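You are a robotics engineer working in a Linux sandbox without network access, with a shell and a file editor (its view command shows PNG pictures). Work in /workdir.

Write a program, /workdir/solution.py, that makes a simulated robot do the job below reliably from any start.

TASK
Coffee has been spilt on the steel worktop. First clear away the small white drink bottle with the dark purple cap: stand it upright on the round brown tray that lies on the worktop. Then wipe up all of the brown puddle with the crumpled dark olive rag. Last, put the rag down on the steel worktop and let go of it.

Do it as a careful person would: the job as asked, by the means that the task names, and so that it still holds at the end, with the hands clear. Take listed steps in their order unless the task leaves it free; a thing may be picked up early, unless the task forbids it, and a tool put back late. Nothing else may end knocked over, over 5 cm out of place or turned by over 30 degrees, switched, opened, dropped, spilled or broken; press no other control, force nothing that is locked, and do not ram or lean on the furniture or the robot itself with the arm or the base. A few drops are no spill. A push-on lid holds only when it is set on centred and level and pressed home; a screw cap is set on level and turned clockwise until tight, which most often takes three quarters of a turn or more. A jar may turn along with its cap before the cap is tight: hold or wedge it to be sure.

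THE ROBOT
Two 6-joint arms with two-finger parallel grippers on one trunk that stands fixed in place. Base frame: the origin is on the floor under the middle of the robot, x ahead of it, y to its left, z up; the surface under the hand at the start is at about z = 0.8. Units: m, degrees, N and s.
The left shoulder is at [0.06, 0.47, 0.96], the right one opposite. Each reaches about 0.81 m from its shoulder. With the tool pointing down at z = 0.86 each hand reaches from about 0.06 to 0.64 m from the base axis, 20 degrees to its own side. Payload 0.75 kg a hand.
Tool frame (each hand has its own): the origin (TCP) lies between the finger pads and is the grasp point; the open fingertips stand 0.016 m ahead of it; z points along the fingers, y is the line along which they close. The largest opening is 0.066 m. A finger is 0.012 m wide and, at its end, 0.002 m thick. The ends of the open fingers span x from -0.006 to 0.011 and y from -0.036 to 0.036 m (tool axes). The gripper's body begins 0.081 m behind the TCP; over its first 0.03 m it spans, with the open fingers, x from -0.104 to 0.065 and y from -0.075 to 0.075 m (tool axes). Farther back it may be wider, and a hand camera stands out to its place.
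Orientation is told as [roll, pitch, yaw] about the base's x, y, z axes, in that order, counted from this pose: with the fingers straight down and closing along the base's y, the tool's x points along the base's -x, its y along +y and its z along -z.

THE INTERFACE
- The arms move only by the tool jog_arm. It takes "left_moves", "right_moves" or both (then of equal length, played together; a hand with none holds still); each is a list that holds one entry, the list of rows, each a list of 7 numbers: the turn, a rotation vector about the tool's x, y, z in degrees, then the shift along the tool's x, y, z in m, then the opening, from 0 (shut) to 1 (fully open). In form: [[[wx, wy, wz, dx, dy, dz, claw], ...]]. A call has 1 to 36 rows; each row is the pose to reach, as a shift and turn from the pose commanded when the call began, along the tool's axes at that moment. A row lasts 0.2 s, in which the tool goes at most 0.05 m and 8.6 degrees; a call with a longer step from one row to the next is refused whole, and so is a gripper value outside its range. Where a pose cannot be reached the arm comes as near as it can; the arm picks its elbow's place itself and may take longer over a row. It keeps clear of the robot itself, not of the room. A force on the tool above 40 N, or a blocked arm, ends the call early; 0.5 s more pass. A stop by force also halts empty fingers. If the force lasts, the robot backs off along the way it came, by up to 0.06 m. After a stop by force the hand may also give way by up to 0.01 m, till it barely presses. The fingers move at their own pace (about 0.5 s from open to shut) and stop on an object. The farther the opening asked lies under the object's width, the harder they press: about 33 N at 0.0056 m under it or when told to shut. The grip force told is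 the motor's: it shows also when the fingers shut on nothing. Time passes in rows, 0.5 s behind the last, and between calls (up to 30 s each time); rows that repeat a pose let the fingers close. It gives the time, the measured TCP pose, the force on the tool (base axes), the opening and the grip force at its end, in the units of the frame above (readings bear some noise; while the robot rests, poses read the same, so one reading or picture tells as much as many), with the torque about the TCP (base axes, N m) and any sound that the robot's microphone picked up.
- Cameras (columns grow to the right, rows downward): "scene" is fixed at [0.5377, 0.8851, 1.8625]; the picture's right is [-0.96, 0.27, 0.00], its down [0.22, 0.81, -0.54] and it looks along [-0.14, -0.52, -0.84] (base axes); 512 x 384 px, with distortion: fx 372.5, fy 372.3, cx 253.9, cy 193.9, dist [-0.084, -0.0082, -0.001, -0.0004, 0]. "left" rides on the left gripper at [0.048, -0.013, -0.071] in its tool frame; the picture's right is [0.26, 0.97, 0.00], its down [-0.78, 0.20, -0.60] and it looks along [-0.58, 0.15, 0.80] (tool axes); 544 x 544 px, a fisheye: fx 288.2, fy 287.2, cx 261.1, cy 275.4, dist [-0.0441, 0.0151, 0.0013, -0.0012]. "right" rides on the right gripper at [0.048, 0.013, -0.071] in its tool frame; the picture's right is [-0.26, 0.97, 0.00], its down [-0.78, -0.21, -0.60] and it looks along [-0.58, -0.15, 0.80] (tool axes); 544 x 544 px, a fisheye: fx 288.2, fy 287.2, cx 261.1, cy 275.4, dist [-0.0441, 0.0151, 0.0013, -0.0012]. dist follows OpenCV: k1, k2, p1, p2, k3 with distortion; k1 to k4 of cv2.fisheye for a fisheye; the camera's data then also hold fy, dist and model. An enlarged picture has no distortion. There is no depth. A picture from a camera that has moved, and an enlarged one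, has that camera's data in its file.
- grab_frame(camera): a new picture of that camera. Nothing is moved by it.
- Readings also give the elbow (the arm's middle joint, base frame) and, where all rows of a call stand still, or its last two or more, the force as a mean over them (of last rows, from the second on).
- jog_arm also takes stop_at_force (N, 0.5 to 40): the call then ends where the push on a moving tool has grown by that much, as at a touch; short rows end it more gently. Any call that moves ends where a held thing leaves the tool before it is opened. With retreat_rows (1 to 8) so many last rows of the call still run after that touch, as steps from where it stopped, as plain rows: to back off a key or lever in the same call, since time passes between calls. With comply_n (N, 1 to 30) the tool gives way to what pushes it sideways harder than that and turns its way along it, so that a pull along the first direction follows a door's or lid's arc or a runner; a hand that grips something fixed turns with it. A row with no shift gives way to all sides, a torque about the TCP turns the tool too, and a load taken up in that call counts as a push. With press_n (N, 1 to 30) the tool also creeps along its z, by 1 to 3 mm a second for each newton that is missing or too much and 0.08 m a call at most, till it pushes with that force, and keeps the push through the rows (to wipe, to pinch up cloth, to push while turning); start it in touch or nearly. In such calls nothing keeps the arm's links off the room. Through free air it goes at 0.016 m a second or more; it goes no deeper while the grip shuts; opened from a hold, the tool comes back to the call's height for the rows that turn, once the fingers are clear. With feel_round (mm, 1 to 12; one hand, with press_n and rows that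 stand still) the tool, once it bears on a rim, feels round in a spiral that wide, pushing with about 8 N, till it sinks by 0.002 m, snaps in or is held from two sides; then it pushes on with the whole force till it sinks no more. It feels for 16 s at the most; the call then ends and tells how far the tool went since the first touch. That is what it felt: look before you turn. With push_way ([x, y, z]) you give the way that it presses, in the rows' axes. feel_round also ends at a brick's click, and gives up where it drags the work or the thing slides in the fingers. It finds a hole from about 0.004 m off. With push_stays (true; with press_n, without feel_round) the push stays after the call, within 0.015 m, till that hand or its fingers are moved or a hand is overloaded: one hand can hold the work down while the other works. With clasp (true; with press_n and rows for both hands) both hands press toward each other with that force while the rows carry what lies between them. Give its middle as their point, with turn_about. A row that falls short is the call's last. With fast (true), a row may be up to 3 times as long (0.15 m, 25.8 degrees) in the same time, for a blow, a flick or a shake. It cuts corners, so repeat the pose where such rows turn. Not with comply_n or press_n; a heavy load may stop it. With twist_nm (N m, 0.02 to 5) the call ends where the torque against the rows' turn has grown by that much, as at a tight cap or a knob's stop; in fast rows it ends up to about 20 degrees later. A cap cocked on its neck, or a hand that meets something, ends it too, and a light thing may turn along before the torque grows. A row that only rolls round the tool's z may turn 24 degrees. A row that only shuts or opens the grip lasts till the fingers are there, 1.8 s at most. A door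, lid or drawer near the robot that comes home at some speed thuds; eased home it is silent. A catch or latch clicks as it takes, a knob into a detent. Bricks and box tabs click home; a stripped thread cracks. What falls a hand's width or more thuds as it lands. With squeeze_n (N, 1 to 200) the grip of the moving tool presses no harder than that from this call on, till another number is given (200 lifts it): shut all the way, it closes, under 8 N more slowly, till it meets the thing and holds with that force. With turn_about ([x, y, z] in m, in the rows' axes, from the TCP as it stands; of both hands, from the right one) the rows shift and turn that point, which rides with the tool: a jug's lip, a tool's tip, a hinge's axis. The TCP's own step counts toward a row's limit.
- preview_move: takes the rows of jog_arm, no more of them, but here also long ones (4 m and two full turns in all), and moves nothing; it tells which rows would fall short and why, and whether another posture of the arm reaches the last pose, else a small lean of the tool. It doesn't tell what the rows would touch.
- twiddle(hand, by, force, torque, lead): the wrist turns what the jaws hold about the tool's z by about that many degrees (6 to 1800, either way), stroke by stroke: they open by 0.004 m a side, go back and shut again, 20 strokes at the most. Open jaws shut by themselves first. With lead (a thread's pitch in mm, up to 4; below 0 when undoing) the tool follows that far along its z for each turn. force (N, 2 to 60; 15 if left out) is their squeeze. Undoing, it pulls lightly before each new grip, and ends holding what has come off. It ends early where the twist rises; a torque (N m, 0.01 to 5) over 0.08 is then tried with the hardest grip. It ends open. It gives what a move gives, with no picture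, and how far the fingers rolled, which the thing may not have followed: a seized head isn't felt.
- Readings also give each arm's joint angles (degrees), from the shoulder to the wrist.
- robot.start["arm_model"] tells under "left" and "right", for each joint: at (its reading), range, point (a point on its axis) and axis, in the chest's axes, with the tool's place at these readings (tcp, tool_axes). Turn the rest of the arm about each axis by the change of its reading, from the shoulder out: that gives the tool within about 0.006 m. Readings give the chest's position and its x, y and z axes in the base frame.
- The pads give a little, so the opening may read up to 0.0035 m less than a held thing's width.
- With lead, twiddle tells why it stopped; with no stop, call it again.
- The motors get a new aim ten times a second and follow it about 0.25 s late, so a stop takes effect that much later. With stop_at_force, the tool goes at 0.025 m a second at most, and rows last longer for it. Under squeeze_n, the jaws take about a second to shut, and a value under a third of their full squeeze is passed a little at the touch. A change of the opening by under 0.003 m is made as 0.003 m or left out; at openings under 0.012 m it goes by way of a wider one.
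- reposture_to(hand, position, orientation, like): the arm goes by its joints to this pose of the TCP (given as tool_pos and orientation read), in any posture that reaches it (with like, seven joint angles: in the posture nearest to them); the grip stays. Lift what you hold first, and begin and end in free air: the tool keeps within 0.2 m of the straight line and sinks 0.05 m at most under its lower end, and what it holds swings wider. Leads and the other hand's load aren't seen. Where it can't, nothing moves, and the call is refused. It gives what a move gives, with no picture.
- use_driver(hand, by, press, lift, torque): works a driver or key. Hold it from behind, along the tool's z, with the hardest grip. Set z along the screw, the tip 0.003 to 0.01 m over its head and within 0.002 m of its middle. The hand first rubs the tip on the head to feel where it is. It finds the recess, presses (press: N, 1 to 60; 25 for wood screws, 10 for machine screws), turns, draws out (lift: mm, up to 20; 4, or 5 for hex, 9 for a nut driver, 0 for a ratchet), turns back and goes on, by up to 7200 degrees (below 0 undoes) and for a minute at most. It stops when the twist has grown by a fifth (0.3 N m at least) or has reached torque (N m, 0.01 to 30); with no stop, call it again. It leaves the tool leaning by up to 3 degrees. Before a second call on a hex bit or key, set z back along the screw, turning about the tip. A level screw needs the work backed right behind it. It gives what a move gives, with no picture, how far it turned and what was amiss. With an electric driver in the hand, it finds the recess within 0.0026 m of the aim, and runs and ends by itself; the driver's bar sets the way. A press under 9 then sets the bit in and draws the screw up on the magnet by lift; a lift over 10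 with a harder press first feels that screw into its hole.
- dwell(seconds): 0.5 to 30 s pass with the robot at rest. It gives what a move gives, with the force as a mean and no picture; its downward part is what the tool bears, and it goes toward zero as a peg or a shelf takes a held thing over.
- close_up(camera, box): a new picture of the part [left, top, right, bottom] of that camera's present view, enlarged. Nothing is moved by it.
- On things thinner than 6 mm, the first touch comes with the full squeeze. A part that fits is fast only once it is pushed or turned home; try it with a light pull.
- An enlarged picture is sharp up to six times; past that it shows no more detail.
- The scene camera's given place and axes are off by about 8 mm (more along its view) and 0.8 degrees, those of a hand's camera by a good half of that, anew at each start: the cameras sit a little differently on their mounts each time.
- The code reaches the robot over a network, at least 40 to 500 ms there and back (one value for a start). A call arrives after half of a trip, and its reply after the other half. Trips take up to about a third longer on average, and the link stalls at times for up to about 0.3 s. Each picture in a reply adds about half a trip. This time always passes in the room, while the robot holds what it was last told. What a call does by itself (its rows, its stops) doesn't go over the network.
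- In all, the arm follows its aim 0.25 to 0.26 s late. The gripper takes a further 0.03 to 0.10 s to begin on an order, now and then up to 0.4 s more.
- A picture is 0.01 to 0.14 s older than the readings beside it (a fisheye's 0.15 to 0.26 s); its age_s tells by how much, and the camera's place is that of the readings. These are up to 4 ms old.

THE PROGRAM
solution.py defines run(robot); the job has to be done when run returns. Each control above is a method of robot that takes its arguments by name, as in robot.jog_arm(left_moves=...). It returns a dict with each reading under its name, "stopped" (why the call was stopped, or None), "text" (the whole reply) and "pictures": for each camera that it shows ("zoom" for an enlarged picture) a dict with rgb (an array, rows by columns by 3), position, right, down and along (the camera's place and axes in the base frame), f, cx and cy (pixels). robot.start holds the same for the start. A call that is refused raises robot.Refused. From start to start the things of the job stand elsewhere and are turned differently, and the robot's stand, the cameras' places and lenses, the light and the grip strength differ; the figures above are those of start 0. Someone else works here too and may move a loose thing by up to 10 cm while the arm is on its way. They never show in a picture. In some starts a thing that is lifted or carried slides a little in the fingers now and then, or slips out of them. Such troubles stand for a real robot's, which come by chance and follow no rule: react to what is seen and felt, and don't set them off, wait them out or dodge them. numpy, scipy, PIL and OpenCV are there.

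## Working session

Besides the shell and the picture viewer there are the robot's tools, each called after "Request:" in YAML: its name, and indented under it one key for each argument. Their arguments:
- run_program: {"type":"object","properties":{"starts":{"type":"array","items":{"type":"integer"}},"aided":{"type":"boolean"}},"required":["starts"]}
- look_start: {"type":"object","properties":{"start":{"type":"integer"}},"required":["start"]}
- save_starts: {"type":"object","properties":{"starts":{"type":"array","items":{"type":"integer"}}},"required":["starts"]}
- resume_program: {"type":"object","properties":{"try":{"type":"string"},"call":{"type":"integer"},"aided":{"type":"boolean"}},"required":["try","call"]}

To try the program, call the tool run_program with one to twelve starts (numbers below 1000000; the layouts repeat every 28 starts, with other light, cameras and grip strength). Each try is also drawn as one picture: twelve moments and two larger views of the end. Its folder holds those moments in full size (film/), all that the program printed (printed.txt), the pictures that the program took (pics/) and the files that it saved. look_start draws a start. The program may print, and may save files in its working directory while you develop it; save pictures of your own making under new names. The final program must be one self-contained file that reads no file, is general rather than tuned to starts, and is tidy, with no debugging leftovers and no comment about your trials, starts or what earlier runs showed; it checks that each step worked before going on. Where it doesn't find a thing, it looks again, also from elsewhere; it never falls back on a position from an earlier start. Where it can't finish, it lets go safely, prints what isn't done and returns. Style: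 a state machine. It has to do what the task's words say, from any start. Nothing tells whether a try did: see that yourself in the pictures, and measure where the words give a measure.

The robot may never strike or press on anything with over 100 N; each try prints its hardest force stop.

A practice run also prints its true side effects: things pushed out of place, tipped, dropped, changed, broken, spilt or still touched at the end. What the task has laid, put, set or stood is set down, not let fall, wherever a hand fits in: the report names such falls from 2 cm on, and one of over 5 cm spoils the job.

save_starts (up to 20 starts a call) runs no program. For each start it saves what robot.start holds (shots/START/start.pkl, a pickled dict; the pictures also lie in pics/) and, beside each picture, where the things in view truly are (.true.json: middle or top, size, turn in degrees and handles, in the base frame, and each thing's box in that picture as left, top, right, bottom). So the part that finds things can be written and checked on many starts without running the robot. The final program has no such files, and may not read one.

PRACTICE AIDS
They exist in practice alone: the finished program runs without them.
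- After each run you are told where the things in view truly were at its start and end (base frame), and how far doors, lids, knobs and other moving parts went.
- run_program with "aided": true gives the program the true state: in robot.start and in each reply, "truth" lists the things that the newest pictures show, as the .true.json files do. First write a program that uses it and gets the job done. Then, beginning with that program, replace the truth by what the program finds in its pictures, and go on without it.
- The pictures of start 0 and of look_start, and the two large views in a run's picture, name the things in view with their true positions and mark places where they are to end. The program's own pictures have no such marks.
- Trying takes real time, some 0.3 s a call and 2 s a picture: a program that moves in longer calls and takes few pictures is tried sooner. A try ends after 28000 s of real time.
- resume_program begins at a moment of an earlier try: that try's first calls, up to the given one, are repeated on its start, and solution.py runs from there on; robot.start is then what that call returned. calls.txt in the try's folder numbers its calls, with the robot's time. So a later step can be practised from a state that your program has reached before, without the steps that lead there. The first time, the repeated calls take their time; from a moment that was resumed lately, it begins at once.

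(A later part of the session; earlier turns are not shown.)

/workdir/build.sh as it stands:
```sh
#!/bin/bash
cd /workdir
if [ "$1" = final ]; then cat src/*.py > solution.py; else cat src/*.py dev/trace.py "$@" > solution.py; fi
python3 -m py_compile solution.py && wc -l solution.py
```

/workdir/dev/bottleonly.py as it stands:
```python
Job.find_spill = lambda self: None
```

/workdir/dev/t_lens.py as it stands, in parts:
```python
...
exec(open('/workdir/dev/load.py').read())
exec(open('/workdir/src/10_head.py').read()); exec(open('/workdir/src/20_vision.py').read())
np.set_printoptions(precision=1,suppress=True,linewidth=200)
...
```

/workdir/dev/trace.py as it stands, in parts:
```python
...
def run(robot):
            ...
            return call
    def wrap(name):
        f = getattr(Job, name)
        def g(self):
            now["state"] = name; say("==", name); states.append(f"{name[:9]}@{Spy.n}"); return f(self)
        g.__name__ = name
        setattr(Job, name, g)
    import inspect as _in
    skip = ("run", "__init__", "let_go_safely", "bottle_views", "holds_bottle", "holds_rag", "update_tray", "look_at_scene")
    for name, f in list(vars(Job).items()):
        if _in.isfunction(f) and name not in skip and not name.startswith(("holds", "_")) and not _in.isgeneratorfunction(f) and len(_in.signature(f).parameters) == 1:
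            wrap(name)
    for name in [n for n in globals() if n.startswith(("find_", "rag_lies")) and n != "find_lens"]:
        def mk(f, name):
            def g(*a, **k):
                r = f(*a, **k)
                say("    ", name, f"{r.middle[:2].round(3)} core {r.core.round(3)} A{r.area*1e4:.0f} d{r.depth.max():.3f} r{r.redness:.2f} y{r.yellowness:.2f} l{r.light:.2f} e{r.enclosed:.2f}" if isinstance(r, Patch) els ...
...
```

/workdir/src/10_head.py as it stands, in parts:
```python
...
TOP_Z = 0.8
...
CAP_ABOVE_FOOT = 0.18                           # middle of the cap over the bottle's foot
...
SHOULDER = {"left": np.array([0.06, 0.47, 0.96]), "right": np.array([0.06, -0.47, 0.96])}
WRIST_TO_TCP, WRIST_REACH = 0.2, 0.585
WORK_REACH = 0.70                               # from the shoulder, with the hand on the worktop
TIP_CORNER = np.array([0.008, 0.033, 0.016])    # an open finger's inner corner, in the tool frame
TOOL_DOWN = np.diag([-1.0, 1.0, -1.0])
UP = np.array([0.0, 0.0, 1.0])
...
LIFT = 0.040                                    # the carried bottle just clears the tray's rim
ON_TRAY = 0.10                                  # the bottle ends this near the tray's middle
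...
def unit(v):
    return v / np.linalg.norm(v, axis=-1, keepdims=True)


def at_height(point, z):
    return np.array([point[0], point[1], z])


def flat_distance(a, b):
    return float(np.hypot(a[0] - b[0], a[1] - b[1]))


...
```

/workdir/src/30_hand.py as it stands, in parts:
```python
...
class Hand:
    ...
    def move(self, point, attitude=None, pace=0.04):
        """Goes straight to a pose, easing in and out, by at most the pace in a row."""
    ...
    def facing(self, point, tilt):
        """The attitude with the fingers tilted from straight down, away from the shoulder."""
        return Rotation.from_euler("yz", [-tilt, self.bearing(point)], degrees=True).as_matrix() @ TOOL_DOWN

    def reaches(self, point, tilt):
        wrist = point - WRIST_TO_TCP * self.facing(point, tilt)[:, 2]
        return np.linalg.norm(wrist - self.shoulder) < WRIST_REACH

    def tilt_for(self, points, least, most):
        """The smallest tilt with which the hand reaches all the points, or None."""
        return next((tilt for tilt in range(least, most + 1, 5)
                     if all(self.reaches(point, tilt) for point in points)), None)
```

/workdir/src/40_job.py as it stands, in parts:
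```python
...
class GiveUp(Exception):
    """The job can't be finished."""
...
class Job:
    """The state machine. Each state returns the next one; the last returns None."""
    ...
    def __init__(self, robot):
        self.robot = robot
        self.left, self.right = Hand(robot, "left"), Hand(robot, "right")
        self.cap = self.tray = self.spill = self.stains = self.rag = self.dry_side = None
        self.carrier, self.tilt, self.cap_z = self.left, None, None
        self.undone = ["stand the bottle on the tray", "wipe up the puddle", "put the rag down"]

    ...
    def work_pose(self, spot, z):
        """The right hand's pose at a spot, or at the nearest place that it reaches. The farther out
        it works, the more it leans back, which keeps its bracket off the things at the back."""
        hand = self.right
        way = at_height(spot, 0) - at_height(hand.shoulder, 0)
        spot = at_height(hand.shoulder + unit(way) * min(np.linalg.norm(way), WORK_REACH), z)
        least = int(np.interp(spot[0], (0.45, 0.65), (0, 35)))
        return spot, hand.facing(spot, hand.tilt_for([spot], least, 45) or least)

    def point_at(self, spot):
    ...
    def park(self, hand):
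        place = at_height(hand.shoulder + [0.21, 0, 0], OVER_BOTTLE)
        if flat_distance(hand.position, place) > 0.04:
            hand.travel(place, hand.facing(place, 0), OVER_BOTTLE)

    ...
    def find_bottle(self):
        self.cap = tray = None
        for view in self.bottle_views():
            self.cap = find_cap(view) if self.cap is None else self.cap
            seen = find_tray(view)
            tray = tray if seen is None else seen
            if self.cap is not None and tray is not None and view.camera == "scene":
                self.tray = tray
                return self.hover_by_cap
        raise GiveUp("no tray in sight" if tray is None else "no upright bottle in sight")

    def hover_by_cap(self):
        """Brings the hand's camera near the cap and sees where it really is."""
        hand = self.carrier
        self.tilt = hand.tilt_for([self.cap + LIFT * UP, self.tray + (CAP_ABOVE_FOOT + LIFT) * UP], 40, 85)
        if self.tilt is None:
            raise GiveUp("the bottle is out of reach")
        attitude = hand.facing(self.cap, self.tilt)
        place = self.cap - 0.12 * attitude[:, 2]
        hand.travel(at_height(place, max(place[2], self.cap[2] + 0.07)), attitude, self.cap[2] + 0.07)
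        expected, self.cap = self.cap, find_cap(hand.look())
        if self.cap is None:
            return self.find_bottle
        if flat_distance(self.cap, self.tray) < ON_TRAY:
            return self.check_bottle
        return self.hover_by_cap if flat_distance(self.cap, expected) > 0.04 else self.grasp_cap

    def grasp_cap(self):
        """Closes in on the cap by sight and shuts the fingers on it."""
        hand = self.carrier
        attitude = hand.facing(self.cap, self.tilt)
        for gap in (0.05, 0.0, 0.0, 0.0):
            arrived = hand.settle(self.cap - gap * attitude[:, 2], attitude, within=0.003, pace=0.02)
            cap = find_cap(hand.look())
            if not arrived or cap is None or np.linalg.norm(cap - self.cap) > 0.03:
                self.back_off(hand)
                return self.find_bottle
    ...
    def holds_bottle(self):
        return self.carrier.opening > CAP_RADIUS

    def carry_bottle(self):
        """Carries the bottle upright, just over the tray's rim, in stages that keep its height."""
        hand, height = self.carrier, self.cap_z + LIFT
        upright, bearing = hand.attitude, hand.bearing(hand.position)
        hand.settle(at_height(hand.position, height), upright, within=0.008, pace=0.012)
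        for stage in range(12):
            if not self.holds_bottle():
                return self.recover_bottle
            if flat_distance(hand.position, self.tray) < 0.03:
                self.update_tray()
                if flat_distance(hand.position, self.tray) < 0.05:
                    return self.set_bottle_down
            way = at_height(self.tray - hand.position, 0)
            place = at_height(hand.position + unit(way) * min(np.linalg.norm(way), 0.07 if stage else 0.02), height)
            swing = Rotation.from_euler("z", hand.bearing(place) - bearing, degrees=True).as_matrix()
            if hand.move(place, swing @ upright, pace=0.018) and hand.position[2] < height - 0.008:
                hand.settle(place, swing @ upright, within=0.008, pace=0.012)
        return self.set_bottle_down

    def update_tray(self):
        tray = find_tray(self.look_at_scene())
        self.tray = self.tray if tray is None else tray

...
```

```bash
cd /workdir && for s in 18 43; do sed -n '/== pinch_rag/,$p' runs/012_start$s/trace.txt | cut -c1-190; done
```

```text
== pinch_rag
  42 t71.4 r n5 d[-0.02   0.009  0.087] [0.5382, -0.1089, 0.9674] [-0.1, -24.4, 37.0] F [-18.3, -14.3, -3.4] op 0.0659  
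  43 t72.6 r n2 d[ 0.005 -0.     0.018] [0.5416, -0.1064, 0.9509] [-0.1, -23.7, 37.0] F [-11.6, -9.1, -0.3] op 0.0659  
  44 grab_frame {'camera': 'right'} [('yogh', [0.551, 0.236, 0.898], 0), ('serv', [0.53, 0.23, 0.812], 0), ('wipi', [0.578, -0.075, 0.814], None)]
     find_rag [ 0.576 -0.081] core [ 0.581 -0.074] A155 d0.050 r0.09 y0.37 l-1.03 e1.00
  45 t75.7 r n9 d[-0.014  0.002  0.095] [0.5832, -0.0733, 0.8679] [0.1, -22.1, 37.3] F [-27.5, -21.8, -1.2] op 0.0659  
  46 grab_frame {'camera': 'right'} [('yogh', [0.551, 0.236, 0.898], 0), ('serv', [0.53, 0.23, 0.812], 0), ('wipi', [0.578, -0.075, 0.814], None)]
     rag_lies_at True
  47 t79.7 r n14 d[0. 0. 0.] [0.5851, -0.0714, 0.8307] [0.1, -22.4, 37.3] F [6.2, 3.3, 6.1] op 0.0659  
  48 t83.3 r n14 d[0. 0. 0.] [0.5864, -0.0701, 0.8241] [0.1, -23.1, 37.3] F [-0.6, -1.0, 9.9] op 0.0659  
  49 t86.9 r n14 d[0. 0. 0.] [0.5865, -0.0701, 0.8238] [0.1, -23.1, 37.3] F [-0.1, -1.0, 10.0] op 0.0659  
  50 t90.1 r n6 d[0. 0. 0.] [0.5861, -0.068, 0.8241] [0.2, -23.5, 37.3] F [-0.1, 0.4, 9.2] op 0.0143  
  51 t91.1 r n1 d[0. 0. 0.] [0.5861, -0.068, 0.8241] [0.2, -23.5, 37.3] F [0.0, 0.1, 10.3] op 0.0143  
  52 t93.9 r n10 d[-0.046  0.    -0.106] [0.584, -0.0696, 0.925] [0.2, -21.7, 37.3] F [-16.7, -12.9, -2.8] op 0.014  
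== wipe
  53 grab_frame {'camera': 'scene'} [('yogh', [0.551, 0.236, 0.898], 0), ('serv', [0.53, 0.23, 0.812], 0), ('wipi', [0.579, -0.073, 0.902], None)]
     find_tray [0.555 0.23  0.805]
  54 t96.2 r n5 d[ 0.066  0.031 -0.042] [0.5075, -0.0944, 0.9183] [0.0, -7.4, 39.9] F [20.8, 17.6, -1.0] op 0.014  
  55 t98.4 r n7 d[0.009 0.004 0.068] [0.5043, -0.0898, 0.8625] [0.0, -9.7, 40.4] F [16.1, 11.9, 1.1] op 0.014  
  56 t101.9 r n14 d[0. 0. 0.] [0.507, -0.0867, 0.8354] [0.0, -11.3, 40.4] F [4.5, 3.2, 5.9] op 0.014  
  57 t105.5 r n14 d[0. 0. 0.] [0.5076, -0.0857, 0.8254] [0.0, -11.7, 40.5] F [-2.1, -2.2, 9.7] op 0.014  
  58 t109.1 r n14 d[0. 0. 0.] [0.5077, -0.0857, 0.825] [0.0, -11.7, 40.5] F [-4.4, -3.2, 8.5] op 0.014  
  59 t115.9 r n30 d[ 0.088  0.06  -0.018] [0.4038, -0.1028, 0.825] [-0.2, -12.4, 40.3] F [-7.9, -13.9, 9.2] op 0.0138  
  60 t122.7 r n30 d[ 0.048  0.017 -0.011] [0.3553, -0.1218, 0.8251] [-0.1, -12.4, 40.3] F [-6.9, -14.3, 10.2] op 0.0138  
  61 t129.4 r n30 d[ 0.013 -0.052 -0.003] [0.3819, -0.1638, 0.8245] [0.0, -12.6, 40.3] F [14.0, 10.2, 9.7] op 0.014  
  62 t136.0 r n29 d[-0.047  0.071  0.01 ] [0.3617, -0.0808, 0.8253] [0.0, -12.0, 40.6] F [-13.1, -11.4, 9.5] op 0.014  
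  63 t142.6 r n29 d[-0.096 -0.099  0.02 ] [0.5001, -0.0882, 0.8244] [0.1, -12.0, 40.5] F [-18.4, -13.7, 7.8] op 0.014  
== put_rag_down
  64 t144.6 r n6 d[-0.024  0.    -0.113] [0.5002, -0.0936, 0.9015] [0.0, -8.2, 40.4] F [-3.7, -0.6, -9.3] op 0.014  
  65 t146.4 r n5 d[-0.083 -0.052 -0.027] [0.5927, -0.0825, 0.9686] [0.1, -27.3, 36.6] F [-28.6, -19.6, -6.9] op 0.0138  
  66 t147.8 r n3 d[ 0.013 -0.001  0.026] [0.5949, -0.0819, 0.9444] [0.0, -25.6, 36.2] F [-12.7, -8.5, -0.2] op 0.0138  
  67 t150.4 r n9 d[0.042 0.    0.084] [0.5948, -0.0832, 0.8528] [-0.1, -25.0, 35.8] F [4.5, 3.1, 5.8] op 0.0138  
  68 t154.0 r n14 d[0. 0. 0.] [0.5964, -0.0816, 0.8257] [-0.1, -25.6, 35.8] F [0.3, -1.8, 7.1] op 0.0138  
  69 t157.5 r n14 d[0. 0. 0.] [0.5966, -0.0813, 0.8244] [-0.1, -25.8, 35.8] F [2.3, 0.0, 8.3] op 0.0138  
  70 t159.9 r n6 d[0. 0. 0.] [0.5959, -0.082, 0.8202] [-0.1, -25.4, 35.8] F [-0.2, -0.6, 5.4] op 0.0659  
  71 t160.9 r n1 d[0. 0. 0.] [0.5959, -0.0821, 0.82] [-0.1, -25.4, 35.7] F [-0.4, 1.1, 6.0] op 0.0659  
  72 t162.7 r n5 d[ 0.   0.  -0.1] [0.5592, -0.1086, 0.8814] [-0.1, -23.0, 35.7] F [22.5, 16.3, -3.7] op 0.0659  
== check_worktop
  73 t164.2 r n4 d[-0.023 -0.    -0.054] [0.5568, -0.1102, 0.9344] [-0.1, -22.1, 35.7] F [-1.0, -1.3, -9.7] op 0.0659  
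  74 t166.8 r n9 d[ 0.087  0.105 -0.149] [0.3842, -0.1038, 1.0415] [-0.7, -0.6, 48.4] F [1.6, 0.8, -8.5] op 0.0659  
  75 grab_frame {'camera': 'right'} [('yogh', [0.551, 0.236, 0.898], 0), ('serv', [0.53, 0.23, 0.812], 0), ('wipi', [0.581, -0.088, 0.815], None)]
  76 close_up {'camera': 'right', 'box': [150, 23, 376, 230]} [('yogh', [0.551, 0.236, 0.898], 0), ('serv', [0.53, 0.23, 0.812], 0), ('wipi', [0.581, -0.088, 0.815], None)]
     find_stains None
  77 t169.9 r n7 d[-0.059 -0.122  0.026] [0.5136, -0.1394, 1.0236] [0.3, -25.1, 35.8] F [19.2, 14.2, 5.1] op 0.0659  
  78 grab_frame {'camera': 'right'} [('yogh', [0.551, 0.236, 0.898], 0), ('serv', [0.53, 0.23, 0.812], 0), ('wipi', [0.581, -0.088, 0.815], None)]
     find_rag [ 0.585 -0.093] core [ 0.586 -0.092] A133 d0.046 r0.15 y0.47 l-1.13 e1.00
  79 t171.9 r n4 d[-0.032  0.    -0.069] [0.5091, -0.1437, 1.1147] [0.5, -26.9, 35.7] F [-20.4, -14.1, -14.2] op 0.0659  
  80 t176.2 r n17 d[ 0.35  -0.124 -0.162] [0.2746, -0.4698, 1.0983] [0.7, 0.3, 0.1] F [10.9, 2.0, 5.9] op 0.0659  
== pinch_rag
  50 t78.6 r n4 d[-0.013  0.002  0.068] [0.5087, -0.1843, 0.9741] [-0.3, -16.8, 32.5] F [-1.7, -0.9, 4.6] op 0.066  
  51 t79.8 r n2 d[0.004 0.003 0.018] [0.5082, -0.1819, 0.9552] [-0.1, -15.5, 32.7] F [0.0, -0.3, 5.6] op 0.066  
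  52 grab_frame {'camera': 'right'} [('yogh', [0.504, 0.115, 0.898], 0), ('serv', [0.484, 0.146, 0.812], 0), ('wipi', [0.528, -0.175, 0.814], None)]
     find_rag [ 0.529 -0.174] core [ 0.535 -0.166] A156 d0.051 r0.08 y0.32 l-0.99 e1.00
  53 t82.5 r n8 d[-0.008 -0.001  0.091] [0.5311, -0.1662, 0.8668] [0.1, -13.3, 32.7] F [-14.7, -9.3, 0.9] op 0.066  
  54 grab_frame {'camera': 'right'} [('yogh', [0.504, 0.115, 0.898], 0), ('serv', [0.484, 0.146, 0.812], 0), ('wipi', [0.528, -0.175, 0.814], None)]
     rag_lies_at True
  55 t86.4 r n14 d[0. 0. 0.] [0.5357, -0.1633, 0.8296] [0.2, -14.0, 32.7] F [2.0, 3.0, 6.4] op 0.066  
  56 t89.9 r n14 d[0. 0. 0.] [0.5367, -0.1631, 0.8275] [0.2, -14.3, 32.8] F [-0.6, -0.3, 9.3] op 0.066  
  57 t93.4 r n14 d[0. 0. 0.] [0.5368, -0.1631, 0.8271] [0.2, -14.3, 32.8] F [-1.1, 0.0, 10.6] op 0.0657  
  58 t96.5 r n6 d[0. 0. 0.] [0.538, -0.1633, 0.8266] [0.2, -14.7, 32.7] F [8.3, 4.7, 9.9] op 0.0165  
  59 t97.5 r n1 d[0. 0. 0.] [0.538, -0.1634, 0.8266] [0.2, -14.7, 32.7] F [6.8, 3.7, 9.8] op 0.0165  
  60 t100.2 r n10 d[-0.029  0.    -0.11 ] [0.5345, -0.1655, 0.9082] [0.2, -11.0, 32.7] F [1.3, -1.3, -8.8] op 0.015  
  61 t101.8 r n4 d[-0.01 -0.   -0.03] [0.5376, -0.1636, 0.9412] [0.2, -14.7, 32.7] F [10.9, 7.2, -2.9] op 0.015  
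== wipe
  62 grab_frame {'camera': 'scene'} [('yogh', [0.504, 0.115, 0.898], 0), ('serv', [0.484, 0.146, 0.812], 0), ('wipi', [0.53, -0.171, 0.909], None)]
     find_tray [0.5   0.135 0.805]
  63 t103.9 r n5 d[ 0.081  0.036 -0.02 ] [0.4505, -0.1779, 0.9443] [-0.3, -1.1, 37.0] F [16.6, 11.6, -2.1] op 0.015  
  64 t106.4 r n9 d[0.005 0.001 0.094] [0.4499, -0.1775, 0.8687] [-0.1, -1.6, 36.9] F [2.1, 1.8, 5.1] op 0.015  
  65 t110.0 r n14 d[0. 0. 0.] [0.4507, -0.177, 0.8298] [-0.1, -1.9, 36.9] F [2.6, 2.4, 7.0] op 0.0147  
  66 t113.5 r n14 d[0. 0. 0.] [0.4507, -0.1768, 0.8282] [-0.1, -2.0, 36.9] F [-0.7, -1.0, 8.4] op 0.0147  
  67 t117.0 r n14 d[0. 0. 0.] [0.4508, -0.1768, 0.8274] [-0.1, -2.0, 36.9] F [-1.3, -1.3, 9.3] op 0.0147  
  68 t123.8 r n30 d[ 0.092  0.043 -0.003] [0.3539, -0.2009, 0.8259] [-0.2, -2.4, 36.7] F [-7.0, -10.7, 7.8] op 0.0147  
  69 t130.5 r n30 d[ 0.051  0.015 -0.002] [0.3036, -0.218, 0.8253] [-0.1, -2.4, 36.7] F [-5.3, -10.0, 7.7] op 0.0147  
  70 t137.3 r n30 d[-0.004 -0.042  0.   ] [0.3355, -0.2449, 0.8245] [-0.1, -2.7, 36.8] F [10.7, 7.0, 9.7] op 0.0147  
  71 t144.1 r n30 d[-0.033  0.076  0.001] [0.3077, -0.1671, 0.8249] [-0.1, -2.2, 37.0] F [-9.2, -8.3, 8.7] op 0.0147  
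  72 t150.6 r n29 d[-0.102 -0.093  0.004] [0.4447, -0.1778, 0.8248] [0.0, -2.3, 37.0] F [-12.6, -7.3, 7.3] op 0.0147  
== put_rag_down
  73 t152.5 r n6 d[-0.005 -0.    -0.115] [0.4448, -0.1803, 0.9134] [0.0, 0.8, 36.9] F [-0.1, 0.3, -8.6] op 0.0147  
  74 t154.2 r n5 d[-0.079 -0.048 -0.028] [0.5366, -0.1708, 0.9596] [0.0, -16.7, 32.4] F [-9.7, -5.0, -0.4] op 0.0147  
  75 t157.0 r n10 d[ 0.031 -0.001  0.105] [0.5396, -0.1699, 0.8533] [0.0, -15.7, 31.9] F [-8.4, -5.6, 2.2] op 0.0147  
  76 t160.6 r n14 d[0. 0. 0.] [0.5422, -0.1683, 0.8291] [0.0, -16.2, 31.8] F [1.8, 2.1, 7.1] op 0.0147  
  77 t164.1 r n14 d[0. 0. 0.] [0.542, -0.1681, 0.8276] [0.0, -16.4, 31.9] F [1.6, 0.9, 9.0] op 0.0147  
  78 t166.4 r n6 d[0. 0. 0.] [0.5413, -0.1669, 0.8271] [0.5, -16.4, 31.7] F [-5.8, -2.5, 7.2] op 0.0657  
  79 t167.3 r n1 d[0. 0. 0.] [0.5413, -0.1668, 0.8271] [0.5, -16.4, 31.7] F [-6.6, -3.7, 7.1] op 0.0657  
  80 t169.0 r n5 d[-0.  -0.  -0.1] [0.5167, -0.1844, 0.8966] [0.4, -13.8, 31.6] F [12.8, 9.1, -3.3] op 0.066  
== check_worktop
  81 t170.4 r n3 d[-0.01   0.    -0.042] [0.5141, -0.1857, 0.938] [0.5, -13.3, 31.5] F [0.1, -0.9, -7.7] op 0.066  
  82 t172.9 r n9 d[ 0.133  0.095 -0.135] [0.3297, -0.1895, 1.0456] [-0.7, -1.4, 46.1] F [10.8, 11.4, 2.2] op 0.066  
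  83 grab_frame {'camera': 'right'} [('yogh', [0.504, 0.115, 0.898], 0), ('serv', [0.484, 0.146, 0.812], 0), ('wipi', [0.537, -0.188, 0.814], None)]
  84 close_up {'camera': 'right', 'box': [155, 26, 372, 226]} [('yogh', [0.504, 0.115, 0.898], 0), ('serv', [0.484, 0.146, 0.812], 0), ('wipi', [0.537, -0.188, 0.814], None)]
     find_stains None
  85 t175.7 r n7 d[-0.098 -0.122  0.019] [0.4802, -0.2059, 1.0392] [-0.1, -16.0, 32.6] F [-13.3, -7.7, -4.5] op 0.066  
  86 grab_frame {'camera': 'right'} [('yogh', [0.504, 0.115, 0.898], 0), ('serv', [0.484, 0.146, 0.812], 0), ('wipi', [0.537, -0.188, 0.814], None)]
     find_rag [ 0.545 -0.175] core [ 0.545 -0.176] A128 d0.045 r0.12 y0.37 l-1.09 e1.00
  87 t177.7 r n4 d[-0.017 -0.    -0.058] [0.4815, -0.2063, 1.1014] [0.0, -16.5, 32.4] F [-16.4, -9.1, -10.7] op 0.066  
  88 t181.2 r n14 d[ 0.307 -0.109 -0.09 ] [0.2738, -0.4686, 1.0965] [0.7, 0.0, -0.1] F [10.0, 1.4, 4.8] op 0.066  
```

```bash
cd /workdir && python3 - <<'EOF'
import re
def sub(f,a,b):
    s=open(f).read(); assert s.count(a)==1,(f,a,s.count(a)); open(f,'w').write(s.replace(a,b))
sub('src/10_head.py','''WRIST_TO_TCP, WRIST_REACH = 0.2, 0.585
WORK_REACH = 0.70                               # from the shoulder, with the hand on the worktop
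''','''WRIST_TO_TCP = 0.2
EASY_REACH = 0.54                               # of the wrist; a straighter arm feels mostly its own friction
WORK_REACH, CAP_REACH = 0.70, 0.79              # of the TCP, on the worktop and at the height of the cap
''')
sub('src/30_hand.py','''    def reaches(self, point, tilt):
        wrist = point - WRIST_TO_TCP * self.facing(point, tilt)[:, 2]
        return np.linalg.norm(wrist - self.shoulder) < WRIST_REACH

    def tilt_for(self, points, least, most):
        """The smallest tilt with which the hand reaches all the points, or None."""
        return next((tilt for tilt in range(least, most + 1, 5)
                     if all(self.reaches(point, tilt) for point in points)), None)
''','''    def stretch(self, point, tilt):
        return np.linalg.norm(point - WRIST_TO_TCP * self.facing(point, tilt)[:, 2] - self.shoulder)

    def tilt_for(self, points, least, most):
        """The smallest tilt with which the hand reaches all the points with ease, or else the most."""
        return next((tilt for tilt in range(least, most)
                     if all(self.stretch(point, tilt) < EASY_REACH for point in points)), most)

    def within(self, point, reach):
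        """The point, or the nearest one to it that is no farther out from the shoulder than the reach."""
        way = at_height(point - self.shoulder, 0)
        return point - unit(way) * max(0.0, np.linalg.norm(way) - reach)
''')
sub('src/40_job.py','''        way = at_height(spot, 0) - at_height(hand.shoulder, 0)
        spot = at_height(hand.shoulder + unit(way) * min(np.linalg.norm(way), WORK_REACH), z)
        least = int(np.interp(spot[0], (0.45, 0.65), (0, 35)))
        return spot, hand.facing(spot, hand.tilt_for([spot], least, 45) or least)
''','''        spot = hand.within(at_height(spot, z), WORK_REACH)
        least = int(np.interp(spot[0], (0.45, 0.65), (0, 35)))
        return spot, hand.facing(spot, hand.tilt_for([spot], least, 40))
''')
sub('src/40_job.py','''                self.tray = tray
                return self.hover_by_cap
        raise GiveUp("no tray in sight" if tray is None else "no upright bottle in sight")

    def hover_by_cap(self):
        """Brings the hand's camera near the cap and sees where it really is."""
        hand = self.carrier
        self.tilt = hand.tilt_for([self.cap + LIFT * UP, self.tray + (CAP_ABOVE_FOOT + LIFT) * UP], 40, 85)
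        if self.tilt is None:
            raise GiveUp("the bottle is out of reach")
        attitude = hand.facing(self.cap, self.tilt)
''','''                self.tray = tray
                return self.choose_carrier
        raise GiveUp("no tray in sight" if tray is None else "no upright bottle in sight")

    def landing(self, hand):
        """Where the hand sets the bottle down: the tray's middle, or a little short of it if that is far."""
        return hand.within(self.tray, max(0.6, flat_distance(self.tray, hand.shoulder) - ON_TRAY / 2))

    def choose_carrier(self):
        """Takes the hand that has to stretch less, and gets the other out of the way."""
        def farthest(hand):
            return max(flat_distance(place, hand.shoulder) for place in (self.cap, self.landing(hand)))

        self.carrier, other = sorted((self.left, self.right), key=farthest)
        if farthest(self.carrier) > CAP_REACH:
            raise GiveUp("neither hand reaches both the bottle and the tray")
        self.park(other)
        return self.hover_by_cap

    def cap_attitude(self):
        """The attitude in which the carrier takes the cap: tilted enough for the whole way to the tray."""
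        hand, height = self.carrier, TOP_Z + CAP_ABOVE_FOOT + LIFT
        ends = [at_height(place, height) for place in (self.cap, self.landing(hand))]
        return hand.facing(self.cap, hand.tilt_for(ends, 40, 80))

    def hover_by_cap(self):
        """Brings the hand's camera near the cap and sees where it really is."""
        hand, attitude = self.carrier, self.cap_attitude()
''')
sub('src/40_job.py','''        return self.hover_by_cap if flat_distance(self.cap, expected) > 0.04 else self.grasp_cap
''','''        return self.choose_carrier if flat_distance(self.cap, expected) > 0.04 else self.grasp_cap
''')
sub('src/40_job.py','''        hand = self.carrier
        attitude = hand.facing(self.cap, self.tilt)
        for gap''','''        hand, attitude = self.carrier, self.cap_attitude()
        for gap''')
s=open('src/40_job.py').read()
a=s.index('    def carry_bottle(self):'); b=s.index('    def update_tray(self):')
s=s[:a]+'''    def carry_bottle(self):
        """Carries the bottle upright, just over the tray's rim. It goes in stages, each of which begins
        at the full height; the first is short, since the arm sags as its joints turn about."""
        hand, height = self.carrier, self.cap_z + LIFT
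        upright, bearing, stride = hand.attitude, hand.bearing(hand.position), 0.02
        for _ in range(20):
            if not self.holds_bottle():
                return self.recover_bottle
            if flat_distance(hand.position, self.landing(hand)) < 0.025:
                self.update_tray()
                if flat_distance(hand.position, self.landing(hand)) < 0.04:
                    break
            place, pace = at_height(hand.position, height), 0.012
            if hand.position[2] > height - 0.008:
                way = at_height(self.landing(hand) - place, 0)
                place, pace, stride = place + unit(way) * min(np.linalg.norm(way), stride), 0.018, 0.07
            swing = Rotation.from_euler("z", hand.bearing(place) - bearing, degrees=True).as_matrix()
            hand.move(place, swing @ upright, pace)
        return self.set_bottle_down

'''+s[b:]
s=s.replace("self.carrier, self.tilt, self.cap_z = self.left, None, None","self.carrier, self.cap_z = self.left, None")
open('src/40_job.py','w').write(s)
EOF
sed -i 's/"update_tray", "look_at_scene")/"update_tray", "look_at_scene", "cap_attitude")/' dev/trace.py
cat > dev/righthand.py <<'EOF'
def choose_carrier(self):
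    self.carrier = self.right; self.park(self.left); return self.hover_by_cap
Job.choose_carrier = choose_carrier
EOF
./build.sh dev/bottleonly.py dev/righthand.py
```

```text
879 solution.py
```

Request:
run_program:
  starts: [43,23,16,18,9,44]
  aided: true

```text
start 43: the program ran to its end; ended at 201 s after 118 calls; force stops 0; side effects: none; picture: runs/013_start43/film.png
truly, at the start (base frame, m): yoghurt drink bottle middle [0.414, -0.124, 0.893], turned 92.0 degrees; serving tray middle [0.48, 0.13, 0.812], turned -90.0 degrees; wiping rag middle [0.528, -0.175, 0.814], its own corners [[0.463, -0.123, 0.802], [0.552, -0.093, 0.802], [0.533, -0.085, 0.804], [0.459, -0.285, 0.811]], 31% lying open; steel worktop top [0.5, 0.15, 0.8], turned -90.0 degrees; bottle cap middle [0.414, -0.124, 0.98], turned 92.0 degrees
truly, at the end (base frame, m): yoghurt drink bottle middle [0.468, 0.076, 0.898], turned 102.0 degrees; serving tray middle [0.48, 0.13, 0.812], turned -90.0 degrees; wiping rag middle [0.528, -0.175, 0.814], its own corners [[0.463, -0.123, 0.802], [0.552, -0.093, 0.802], [0.533, -0.085, 0.804], [0.459, -0.285, 0.811]], 31% lying open; steel worktop top [0.5, 0.15, 0.8], turned -90.0 degrees; scale power key middle [0.44, -0.462, 0.823], slid to -0.0 (shut 0.0, open 0.002); coffee cup middle [0.311, 0.663, 0.834], turned -178.0 degrees; scale tare key middle [0.459, -0.597, 0.823], slid to -0.0 (shut 0.0, open 0.002); coffee cup middle [0.508, 0.528, 0.834], turned -117.0 degrees; bottle cap middle [0.628, -0.54, 1.106], turned 20.0 degrees; bar scale middle [0.506, -0.522, 0.815], turned -82.0 degrees; saucer middle [0.52, 0.389, 0.81], turned -90.0 degrees; bottle cap middle [0.664, -0.446, 1.034], turned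 -98.0 degrees; blood orange syrup bottle middle [0.628, -0.54, 0.957], turned 20.0 degrees; coffee cup middle [0.495, 0.698, 0.834], turned -156.0 degrees; coconut milk bottle middle [0.664, -0.446, 0.919], turned -98.0 degrees; dish rack middle [0.696, 0.585, 0.966], turned -90.0 degrees
truly, parts that move: scale power key slides from 0 (shut) to 2 (open) mm: -0 at the start, -0 to -0 on the way, -0 at the end; scale tare key slides from 0 (shut) to 2 (open) mm: -0 at the start, -0 to -0 on the way, -0 at the end
Done: the bottle stands on the tray, the puddle is wiped up, the rag is put down.
find_bott@0 choose_ca@5 hover_by_@6 grasp_cap@8 find_bott@17 choose_ca@22 hover_by_@23 grasp_cap@25 find_bott@35 choose_ca@40 hover_by_@41 grasp_cap@43 find_bott@53 choose_ca@58 hover_by_@59 grasp_cap@61 find_bott@69 choose_ca@74 hover_by_@75 grasp_cap@77 find_bott@87 choose_ca@92 hover_by_@93 grasp_cap@95 carry_bot@102 set_bottl@109 check_bot@114 find_spil@118 t 200.7

start 23: the program ran to its end; ended at 198 s after 124 calls; force stops 0; side effects: none; picture: runs/013_start23/film.png
truly, at the start (base frame, m): yoghurt drink bottle middle [0.395, -0.094, 0.893], turned 92.0 degrees; serving tray middle [0.48, 0.13, 0.812], turned -90.0 degrees; wiping rag middle [0.528, -0.175, 0.814], its own corners [[0.463, -0.123, 0.802], [0.552, -0.093, 0.802], [0.533, -0.085, 0.804], [0.459, -0.285, 0.811]], 31% lying open; steel worktop top [0.5, 0.15, 0.8], turned -90.0 degrees; bottle cap middle [0.395, -0.094, 0.98], turned 93.0 degrees; scale power key middle [0.44, -0.462, 0.823], slid to -0.0 (shut 0.0, open 0.002); bottle cap middle [0.686, -0.353, 0.949], turned -110.0 degrees; bottle cap middle [0.664, -0.446, 1.034], turned -98.0 degrees; mint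 sprig middle [0.673, -0.283, 0.837], turned -90.0 degrees; ribbed glass middle [0.673, -0.283, 0.836], turned -90.0 degrees; bar spoon middle [0.736, -0.225, 0.959], turned 132.0 degrees; steel muddler middle [0.719, -0.254, 0.883], turned -90.0 degrees; squeeze bottle middle [0.686, -0.353, 0.869], turned -110.0 degrees; coconut milk bottle middle [0.664, -0.446, 0.919], turned -98.0 degrees; bar scale middle [0.506, -0.522, 0.815], turned -82.0 degrees; long muddler middle [0.772, -0.229, 0.977], turned -90.0 degrees
truly, at the end (base frame, m): yoghurt drink bottle middle [0.395, -0.094, 0.893], turned 92.0 degrees; serving tray middle [0.48, 0.13, 0.812], turned -90.0 degrees; wiping rag middle [0.528, -0.175, 0.814], its own corners [[0.463, -0.123, 0.802], [0.552, -0.093, 0.802], [0.533, -0.085, 0.804], [0.459, -0.285, 0.811]], 31% lying open; steel worktop top [0.5, 0.15, 0.8], turned -90.0 degrees; scale power key middle [0.44, -0.462, 0.823], slid to -0.0 (shut 0.0, open 0.002); coffee cup middle [0.311, 0.663, 0.834], turned -178.0 degrees; scale tare key middle [0.459, -0.597, 0.823], slid to -0.0 (shut 0.0, open 0.002); coffee cup middle [0.508, 0.528, 0.834], turned -117.0 degrees; bottle cap middle [0.628, -0.54, 1.106], turned 20.0 degrees; bar scale middle [0.506, -0.522, 0.815], turned -82.0 degrees; saucer middle [0.52, 0.389, 0.81], turned -90.0 degrees; bottle cap middle [0.664, -0.446, 1.034], turned -98.0 degrees; blood orange syrup bottle middle [0.628, -0.54, 0.957], turned 20.0 degrees; bottle cap middle [0.395, -0.094, 0.98], turned 93.0 degrees; coffee cup middle [0.495, 0.698, 0.834], turned -156.0 degrees; dish rack middle [0.696, 0.585, 0.966], turned -90.0 degrees
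truly, parts that move: scale power key slides from 0 (shut) to 2 (open) mm: -0 at the start, -0 to -0 on the way, -0 at the end; scale tare key slides from 0 (shut) to 2 (open) mm: -0 at the start, -0 to -0 on the way, -0 at the end
Stopped: no success at the step 'find_bottle'. Not done: stand the bottle on the tray, wipe up the puddle, put the rag down.
find_bott@0 choose_ca@5 hover_by_@6 grasp_cap@8 find_bott@14 choose_ca@19 hover_by_@20 grasp_cap@22 find_bott@30 choose_ca@35 hover_by_@36 grasp_cap@38 find_bott@44 choose_ca@49 hover_by_@50 grasp_cap@52 find_bott@58 choose_ca@63 hover_by_@64 grasp_cap@66 find_bott@74 choose_ca@79 hover_by_@80 grasp_cap@82 find_bott@88 choose_ca@93 hover_by_@94 grasp_cap@96 find_bott@102 choose_ca@107 hover_by_@108 grasp_cap@110 t 197.8

start 16: the program ran to its end; ended at 252 s after 183 calls; force stops 0; side effects: none; picture: runs/013_start16/film.png
truly, at the start (base frame, m): yoghurt drink bottle middle [0.453, -0.073, 0.893], turned -178.0 degrees; serving tray middle [0.565, 0.159, 0.812], turned -2.0 degrees; wiping rag middle [0.578, -0.125, 0.814], its own corners [[0.513, -0.073, 0.802], [0.602, -0.043, 0.802], [0.583, -0.036, 0.804], [0.509, -0.235, 0.811]], 31% lying open; steel worktop top [0.55, 0.2, 0.8], turned -90.0 degrees; bottle cap middle [0.453, -0.073, 0.98], turned -178.0 degrees; mint sprig middle [0.723, -0.233, 0.837], turned -90.0 degrees; bottle cap middle [0.736, -0.303, 0.949], turned -110.0 degrees
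truly, at the end (base frame, m): yoghurt drink bottle middle [0.453, -0.073, 0.893], turned -178.0 degrees; serving tray middle [0.565, 0.159, 0.812], turned -2.0 degrees; wiping rag middle [0.578, -0.125, 0.814], its own corners [[0.513, -0.073, 0.802], [0.602, -0.043, 0.802], [0.583, -0.036, 0.804], [0.509, -0.235, 0.811]], 31% lying open; steel worktop top [0.55, 0.2, 0.8], turned -90.0 degrees; scale power key middle [0.49, -0.413, 0.823], slid to -0.0 (shut 0.0, open 0.002); coffee cup middle [0.361, 0.713, 0.834], turned -178.0 degrees; scale tare key middle [0.509, -0.547, 0.823], slid to -0.0 (shut 0.0, open 0.002); bar scale middle [0.556, -0.472, 0.815], turned -82.0 degrees; coffee cup middle [0.558, 0.578, 0.834], turned -117.0 degrees; bottle cap middle [0.678, -0.49, 1.106], turned 20.0 degrees; saucer middle [0.571, 0.439, 0.81], turned -90.0 degrees; blood orange syrup bottle middle [0.678, -0.49, 0.957], turned 20.0 degrees
truly, parts that move: scale tare key slides from 0 (shut) to 2 (open) mm: -0 at the start, -0 to -0 on the way, -0 at the end; scale power key slides from 0 (shut) to 2 (open) mm: -0 at the start, -0 to -0 on the way, -0 at the end
Stopped: no success at the step 'find_bottle'. Not done: stand the bottle on the tray, wipe up the puddle, put the rag down.
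find_bott@0 choose_ca@6 hover_by_@7 grasp_cap@14 find_bott@21 choose_ca@31 hover_by_@32 grasp_cap@34 find_bott@40 choose_ca@50 hover_by_@51 grasp_cap@53 find_bott@62 choose_ca@72 hover_by_@73 grasp_cap@80 find_bott@90 choose_ca@97 hover_by_@98 grasp_cap@104 find_bott@110 choose_ca@119 hover_by_@120 grasp_cap@127 find_bott@135 choose_ca@144 hover_by_@145 grasp_cap@152 find_bott@158 choose_ca@165 hover_by_@166 grasp_cap@173 t 252.1

start 18: the program ran to its end; ended at 315 s after 191 calls; force stops 0; side effects: none; picture: runs/013_start18/film.png
truly, at the start (base frame, m): yoghurt drink bottle middle [0.453, -0.013, 0.893], turned -9.0 degrees; serving tray middle [0.53, 0.23, 0.812], turned -90.0 degrees; wiping rag middle [0.578, -0.075, 0.814], its own corners [[0.513, -0.023, 0.802], [0.602, 0.007, 0.802], [0.583, 0.015, 0.804], [0.509, -0.185, 0.811]], 31% lying open; steel worktop top [0.55, 0.25, 0.8], turned -90.0 degrees; bottle cap middle [0.453, -0.013, 0.98], turned -9.0 degrees; scale power key middle [0.49, -0.362, 0.823], slid to -0.0 (shut 0.0, open 0.002); saucer middle [0.57, 0.489, 0.81], turned -90.0 degrees; mint sprig middle [0.723, -0.183, 0.837], turned -90.0 degrees; bottle cap middle [0.736, -0.253, 0.949], turned -110.0 degrees; ribbed glass middle [0.723, -0.183, 0.836], turned -90.0 degrees; bar scale middle [0.556, -0.422, 0.815], turned -82.0 degrees
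truly, at the end (base frame, m): yoghurt drink bottle middle [0.453, -0.013, 0.893], turned -9.0 degrees; serving tray middle [0.53, 0.23, 0.812], turned -90.0 degrees; wiping rag middle [0.578, -0.075, 0.814], its own corners [[0.513, -0.023, 0.802], [0.602, 0.007, 0.802], [0.583, 0.015, 0.804], [0.509, -0.185, 0.811]], 31% lying open; steel worktop top [0.55, 0.25, 0.8], turned -90.0 degrees; scale tare key middle [0.509, -0.497, 0.823], slid to -0.0 (shut 0.0, open 0.002); scale power key middle [0.49, -0.362, 0.823], slid to -0.0 (shut 0.0, open 0.002); bar scale middle [0.556, -0.422, 0.815], turned -82.0 degrees; coffee cup middle [0.361, 0.763, 0.834], turned -178.0 degrees; bottle cap middle [0.678, -0.44, 1.106], turned 20.0 degrees; saucer middle [0.57, 0.489, 0.81], turned -90.0 degrees; coffee cup middle [0.558, 0.628, 0.834], turned -117.0 degrees; blood orange syrup bottle middle [0.678, -0.44, 0.957], turned 20.0 degrees
truly, parts that move: scale power key slides from 0 (shut) to 2 (open) mm: -0 at the start, -0 to -0 on the way, -0 at the end; scale tare key slides from 0 (shut) to 2 (open) mm: -0 at the start, -0 to -0 on the way, -0 at the end
Stopped: no success at the step 'find_bottle'. Not done: stand the bottle on the tray, wipe up the puddle, put the rag down.
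find_bott@0 choose_ca@6 hover_by_@7 grasp_cap@12 find_bott@22 choose_ca@28 hover_by_@29 grasp_cap@36 find_bott@46 choose_ca@52 hover_by_@53 grasp_cap@60 find_bott@70 choose_ca@76 hover_by_@77 grasp_cap@84 find_bott@94 choose_ca@100 hover_by_@101 grasp_cap@108 find_bott@118 choose_ca@123 hover_by_@124 grasp_cap@131 find_bott@138 choose_ca@146 hover_by_@147 grasp_cap@154 find_bott@164 choose_ca@170 hover_by_@171 grasp_cap@178 t 315.3

start 9: the program ran to its end; ended at 157 s after 99 calls; force stops 0; side effects: none; picture: runs/013_start9/film.png
truly, at the start (base frame, m): yoghurt drink bottle middle [0.407, -0.045, 0.893], turned 5.0 degrees; serving tray middle [0.48, 0.18, 0.812], turned -90.0 degrees; wiping rag middle [0.528, -0.125, 0.814], its own corners [[0.463, -0.073, 0.802], [0.552, -0.043, 0.802], [0.533, -0.035, 0.804], [0.459, -0.235, 0.811]], 31% lying open; steel worktop top [0.5, 0.2, 0.8], turned -90.0 degrees; bottle cap middle [0.407, -0.045, 0.98], turned 5.0 degrees; scale power key middle [0.44, -0.412, 0.823], slid to -0.0 (shut 0.0, open 0.002); saucer middle [0.52, 0.439, 0.81], turned -90.0 degrees
truly, at the end (base frame, m): yoghurt drink bottle middle [0.407, -0.045, 0.893], turned 5.0 degrees; serving tray middle [0.48, 0.18, 0.812], turned -90.0 degrees; wiping rag middle [0.528, -0.125, 0.814], its own corners [[0.463, -0.073, 0.802], [0.552, -0.043, 0.802], [0.533, -0.035, 0.804], [0.459, -0.235, 0.811]], 31% lying open; steel worktop top [0.5, 0.2, 0.8], turned -90.0 degrees; scale power key middle [0.44, -0.412, 0.823], slid to -0.0 (shut 0.0, open 0.002); scale tare key middle [0.459, -0.547, 0.823], slid to -0.0 (shut 0.0, open 0.002); bottle cap middle [0.628, -0.49, 1.106], turned 20.0 degrees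; coffee cup middle [0.311, 0.713, 0.834], turned -178.0 degrees; coffee cup middle [0.508, 0.578, 0.834], turned -117.0 degrees; bar scale middle [0.506, -0.472, 0.815], turned -82.0 degrees; saucer middle [0.52, 0.439, 0.81], turned -90.0 degrees; blood orange syrup bottle middle [0.628, -0.49, 0.957], turned 20.0 degrees; bottle cap middle [0.664, -0.396, 1.034], turned -98.0 degrees; bottle cap middle [0.648, -0.668, 1.034], turned -145.0 degrees
truly, parts that move: scale power key slides from 0 (shut) to 2 (open) mm: -0 at the start, -0 to -0 on the way, -0 at the end; scale tare key slides from 0 (shut) to 2 (open) mm: -0 at the start, -0 to -0 on the way, -0 at the end
Stopped: no success at the step 'choose_carrier'. Not done: stand the bottle on the tray, wipe up the puddle, put the rag down.
find_bott@0 choose_ca@4 hover_by_@5 grasp_cap@12 find_bott@21 choose_ca@29 hover_by_@30 choose_ca@32 hover_by_@32 grasp_cap@34 find_bott@41 choose_ca@46 hover_by_@47 grasp_cap@49 find_bott@56 choose_ca@62 hover_by_@63 choose_ca@66 hover_by_@66 grasp_cap@68 find_bott@75 choose_ca@80 hover_by_@81 choose_ca@83 hover_by_@83 grasp_cap@85 find_bott@92 t 156.5

start 44: the program ran to its end; ended at 258 s after 172 calls; force stops 0; side effects: none; picture: runs/013_start44/film.png
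truly, at the start (base frame, m): yoghurt drink bottle middle [0.453, -0.073, 0.893], turned -178.0 degrees; serving tray middle [0.565, 0.159, 0.812], turned -2.0 degrees; wiping rag middle [0.578, -0.125, 0.814], its own corners [[0.513, -0.073, 0.802], [0.602, -0.043, 0.802], [0.583, -0.036, 0.804], [0.509, -0.235, 0.811]], 31% lying open; steel worktop top [0.55, 0.2, 0.8], turned -90.0 degrees; bottle cap middle [0.453, -0.073, 0.98], turned -178.0 degrees; tumbler middle [0.5, -0.92, 0.846], turned -90.0 degrees; bottle cap middle [0.698, -0.668, 1.034], turned -145.0 degrees; saucer middle [0.571, 0.439, 0.81], turned -90.0 degrees; lemon juice bottle middle [0.698, -0.668, 0.919], turned -145.0 degrees; bar scale middle [0.556, -0.472, 0.815], turned -82.0 degrees; bottle cap middle [0.678, -0.49, 1.106], turned 20.0 degrees; blood orange syrup bottle middle [0.678, -0.49, 0.957], turned 20.0 degrees
truly, at the end (base frame, m): yoghurt drink bottle middle [0.453, -0.073, 0.893], turned -178.0 degrees; serving tray middle [0.565, 0.159, 0.812], turned -2.0 degrees; wiping rag middle [0.578, -0.125, 0.814], its own corners [[0.513, -0.073, 0.802], [0.602, -0.043, 0.802], [0.583, -0.036, 0.804], [0.509, -0.235, 0.811]], 31% lying open; steel worktop top [0.55, 0.2, 0.8], turned -90.0 degrees; scale power key middle [0.49, -0.413, 0.823], slid to -0.0 (shut 0.0, open 0.002); coffee cup middle [0.361, 0.713, 0.834], turned -178.0 degrees; scale tare key middle [0.509, -0.547, 0.823], slid to -0.0 (shut 0.0, open 0.002); bar scale middle [0.556, -0.472, 0.815], turned -82.0 degrees; coffee cup middle [0.558, 0.578, 0.834], turned -117.0 degrees; bottle cap middle [0.678, -0.49, 1.106], turned 20.0 degrees; saucer middle [0.571, 0.439, 0.81], turned -90.0 degrees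; blood orange syrup bottle middle [0.678, -0.49, 0.957], turned 20.0 degrees
truly, parts that move: scale power key slides from 0 (shut) to 2 (open) mm: -0 at the start, -0 to -0 on the way, -0 at the end; scale tare key slides from 0 (shut) to 2 (open) mm: -0 at the start, -0 to -0 on the way, -0 at the end
Stopped: no success at the step 'find_bottle'. Not done: stand the bottle on the tray, wipe up the puddle, put the rag down.
find_bott@0 choose_ca@6 hover_by_@7 grasp_cap@14 find_bott@24 choose_ca@30 hover_by_@31 grasp_cap@38 find_bott@44 choose_ca@50 hover_by_@51 grasp_cap@58 find_bott@68 choose_ca@74 hover_by_@75 grasp_cap@82 find_bott@90 choose_ca@98 hover_by_@99 grasp_cap@104 find_bott@110 choose_ca@117 hover_by_@118 grasp_cap@124 find_bott@130 choose_ca@136 hover_by_@137 grasp_cap@144 find_bott@150 choose_ca@157 hover_by_@158 grasp_cap@160 t 258.0
```

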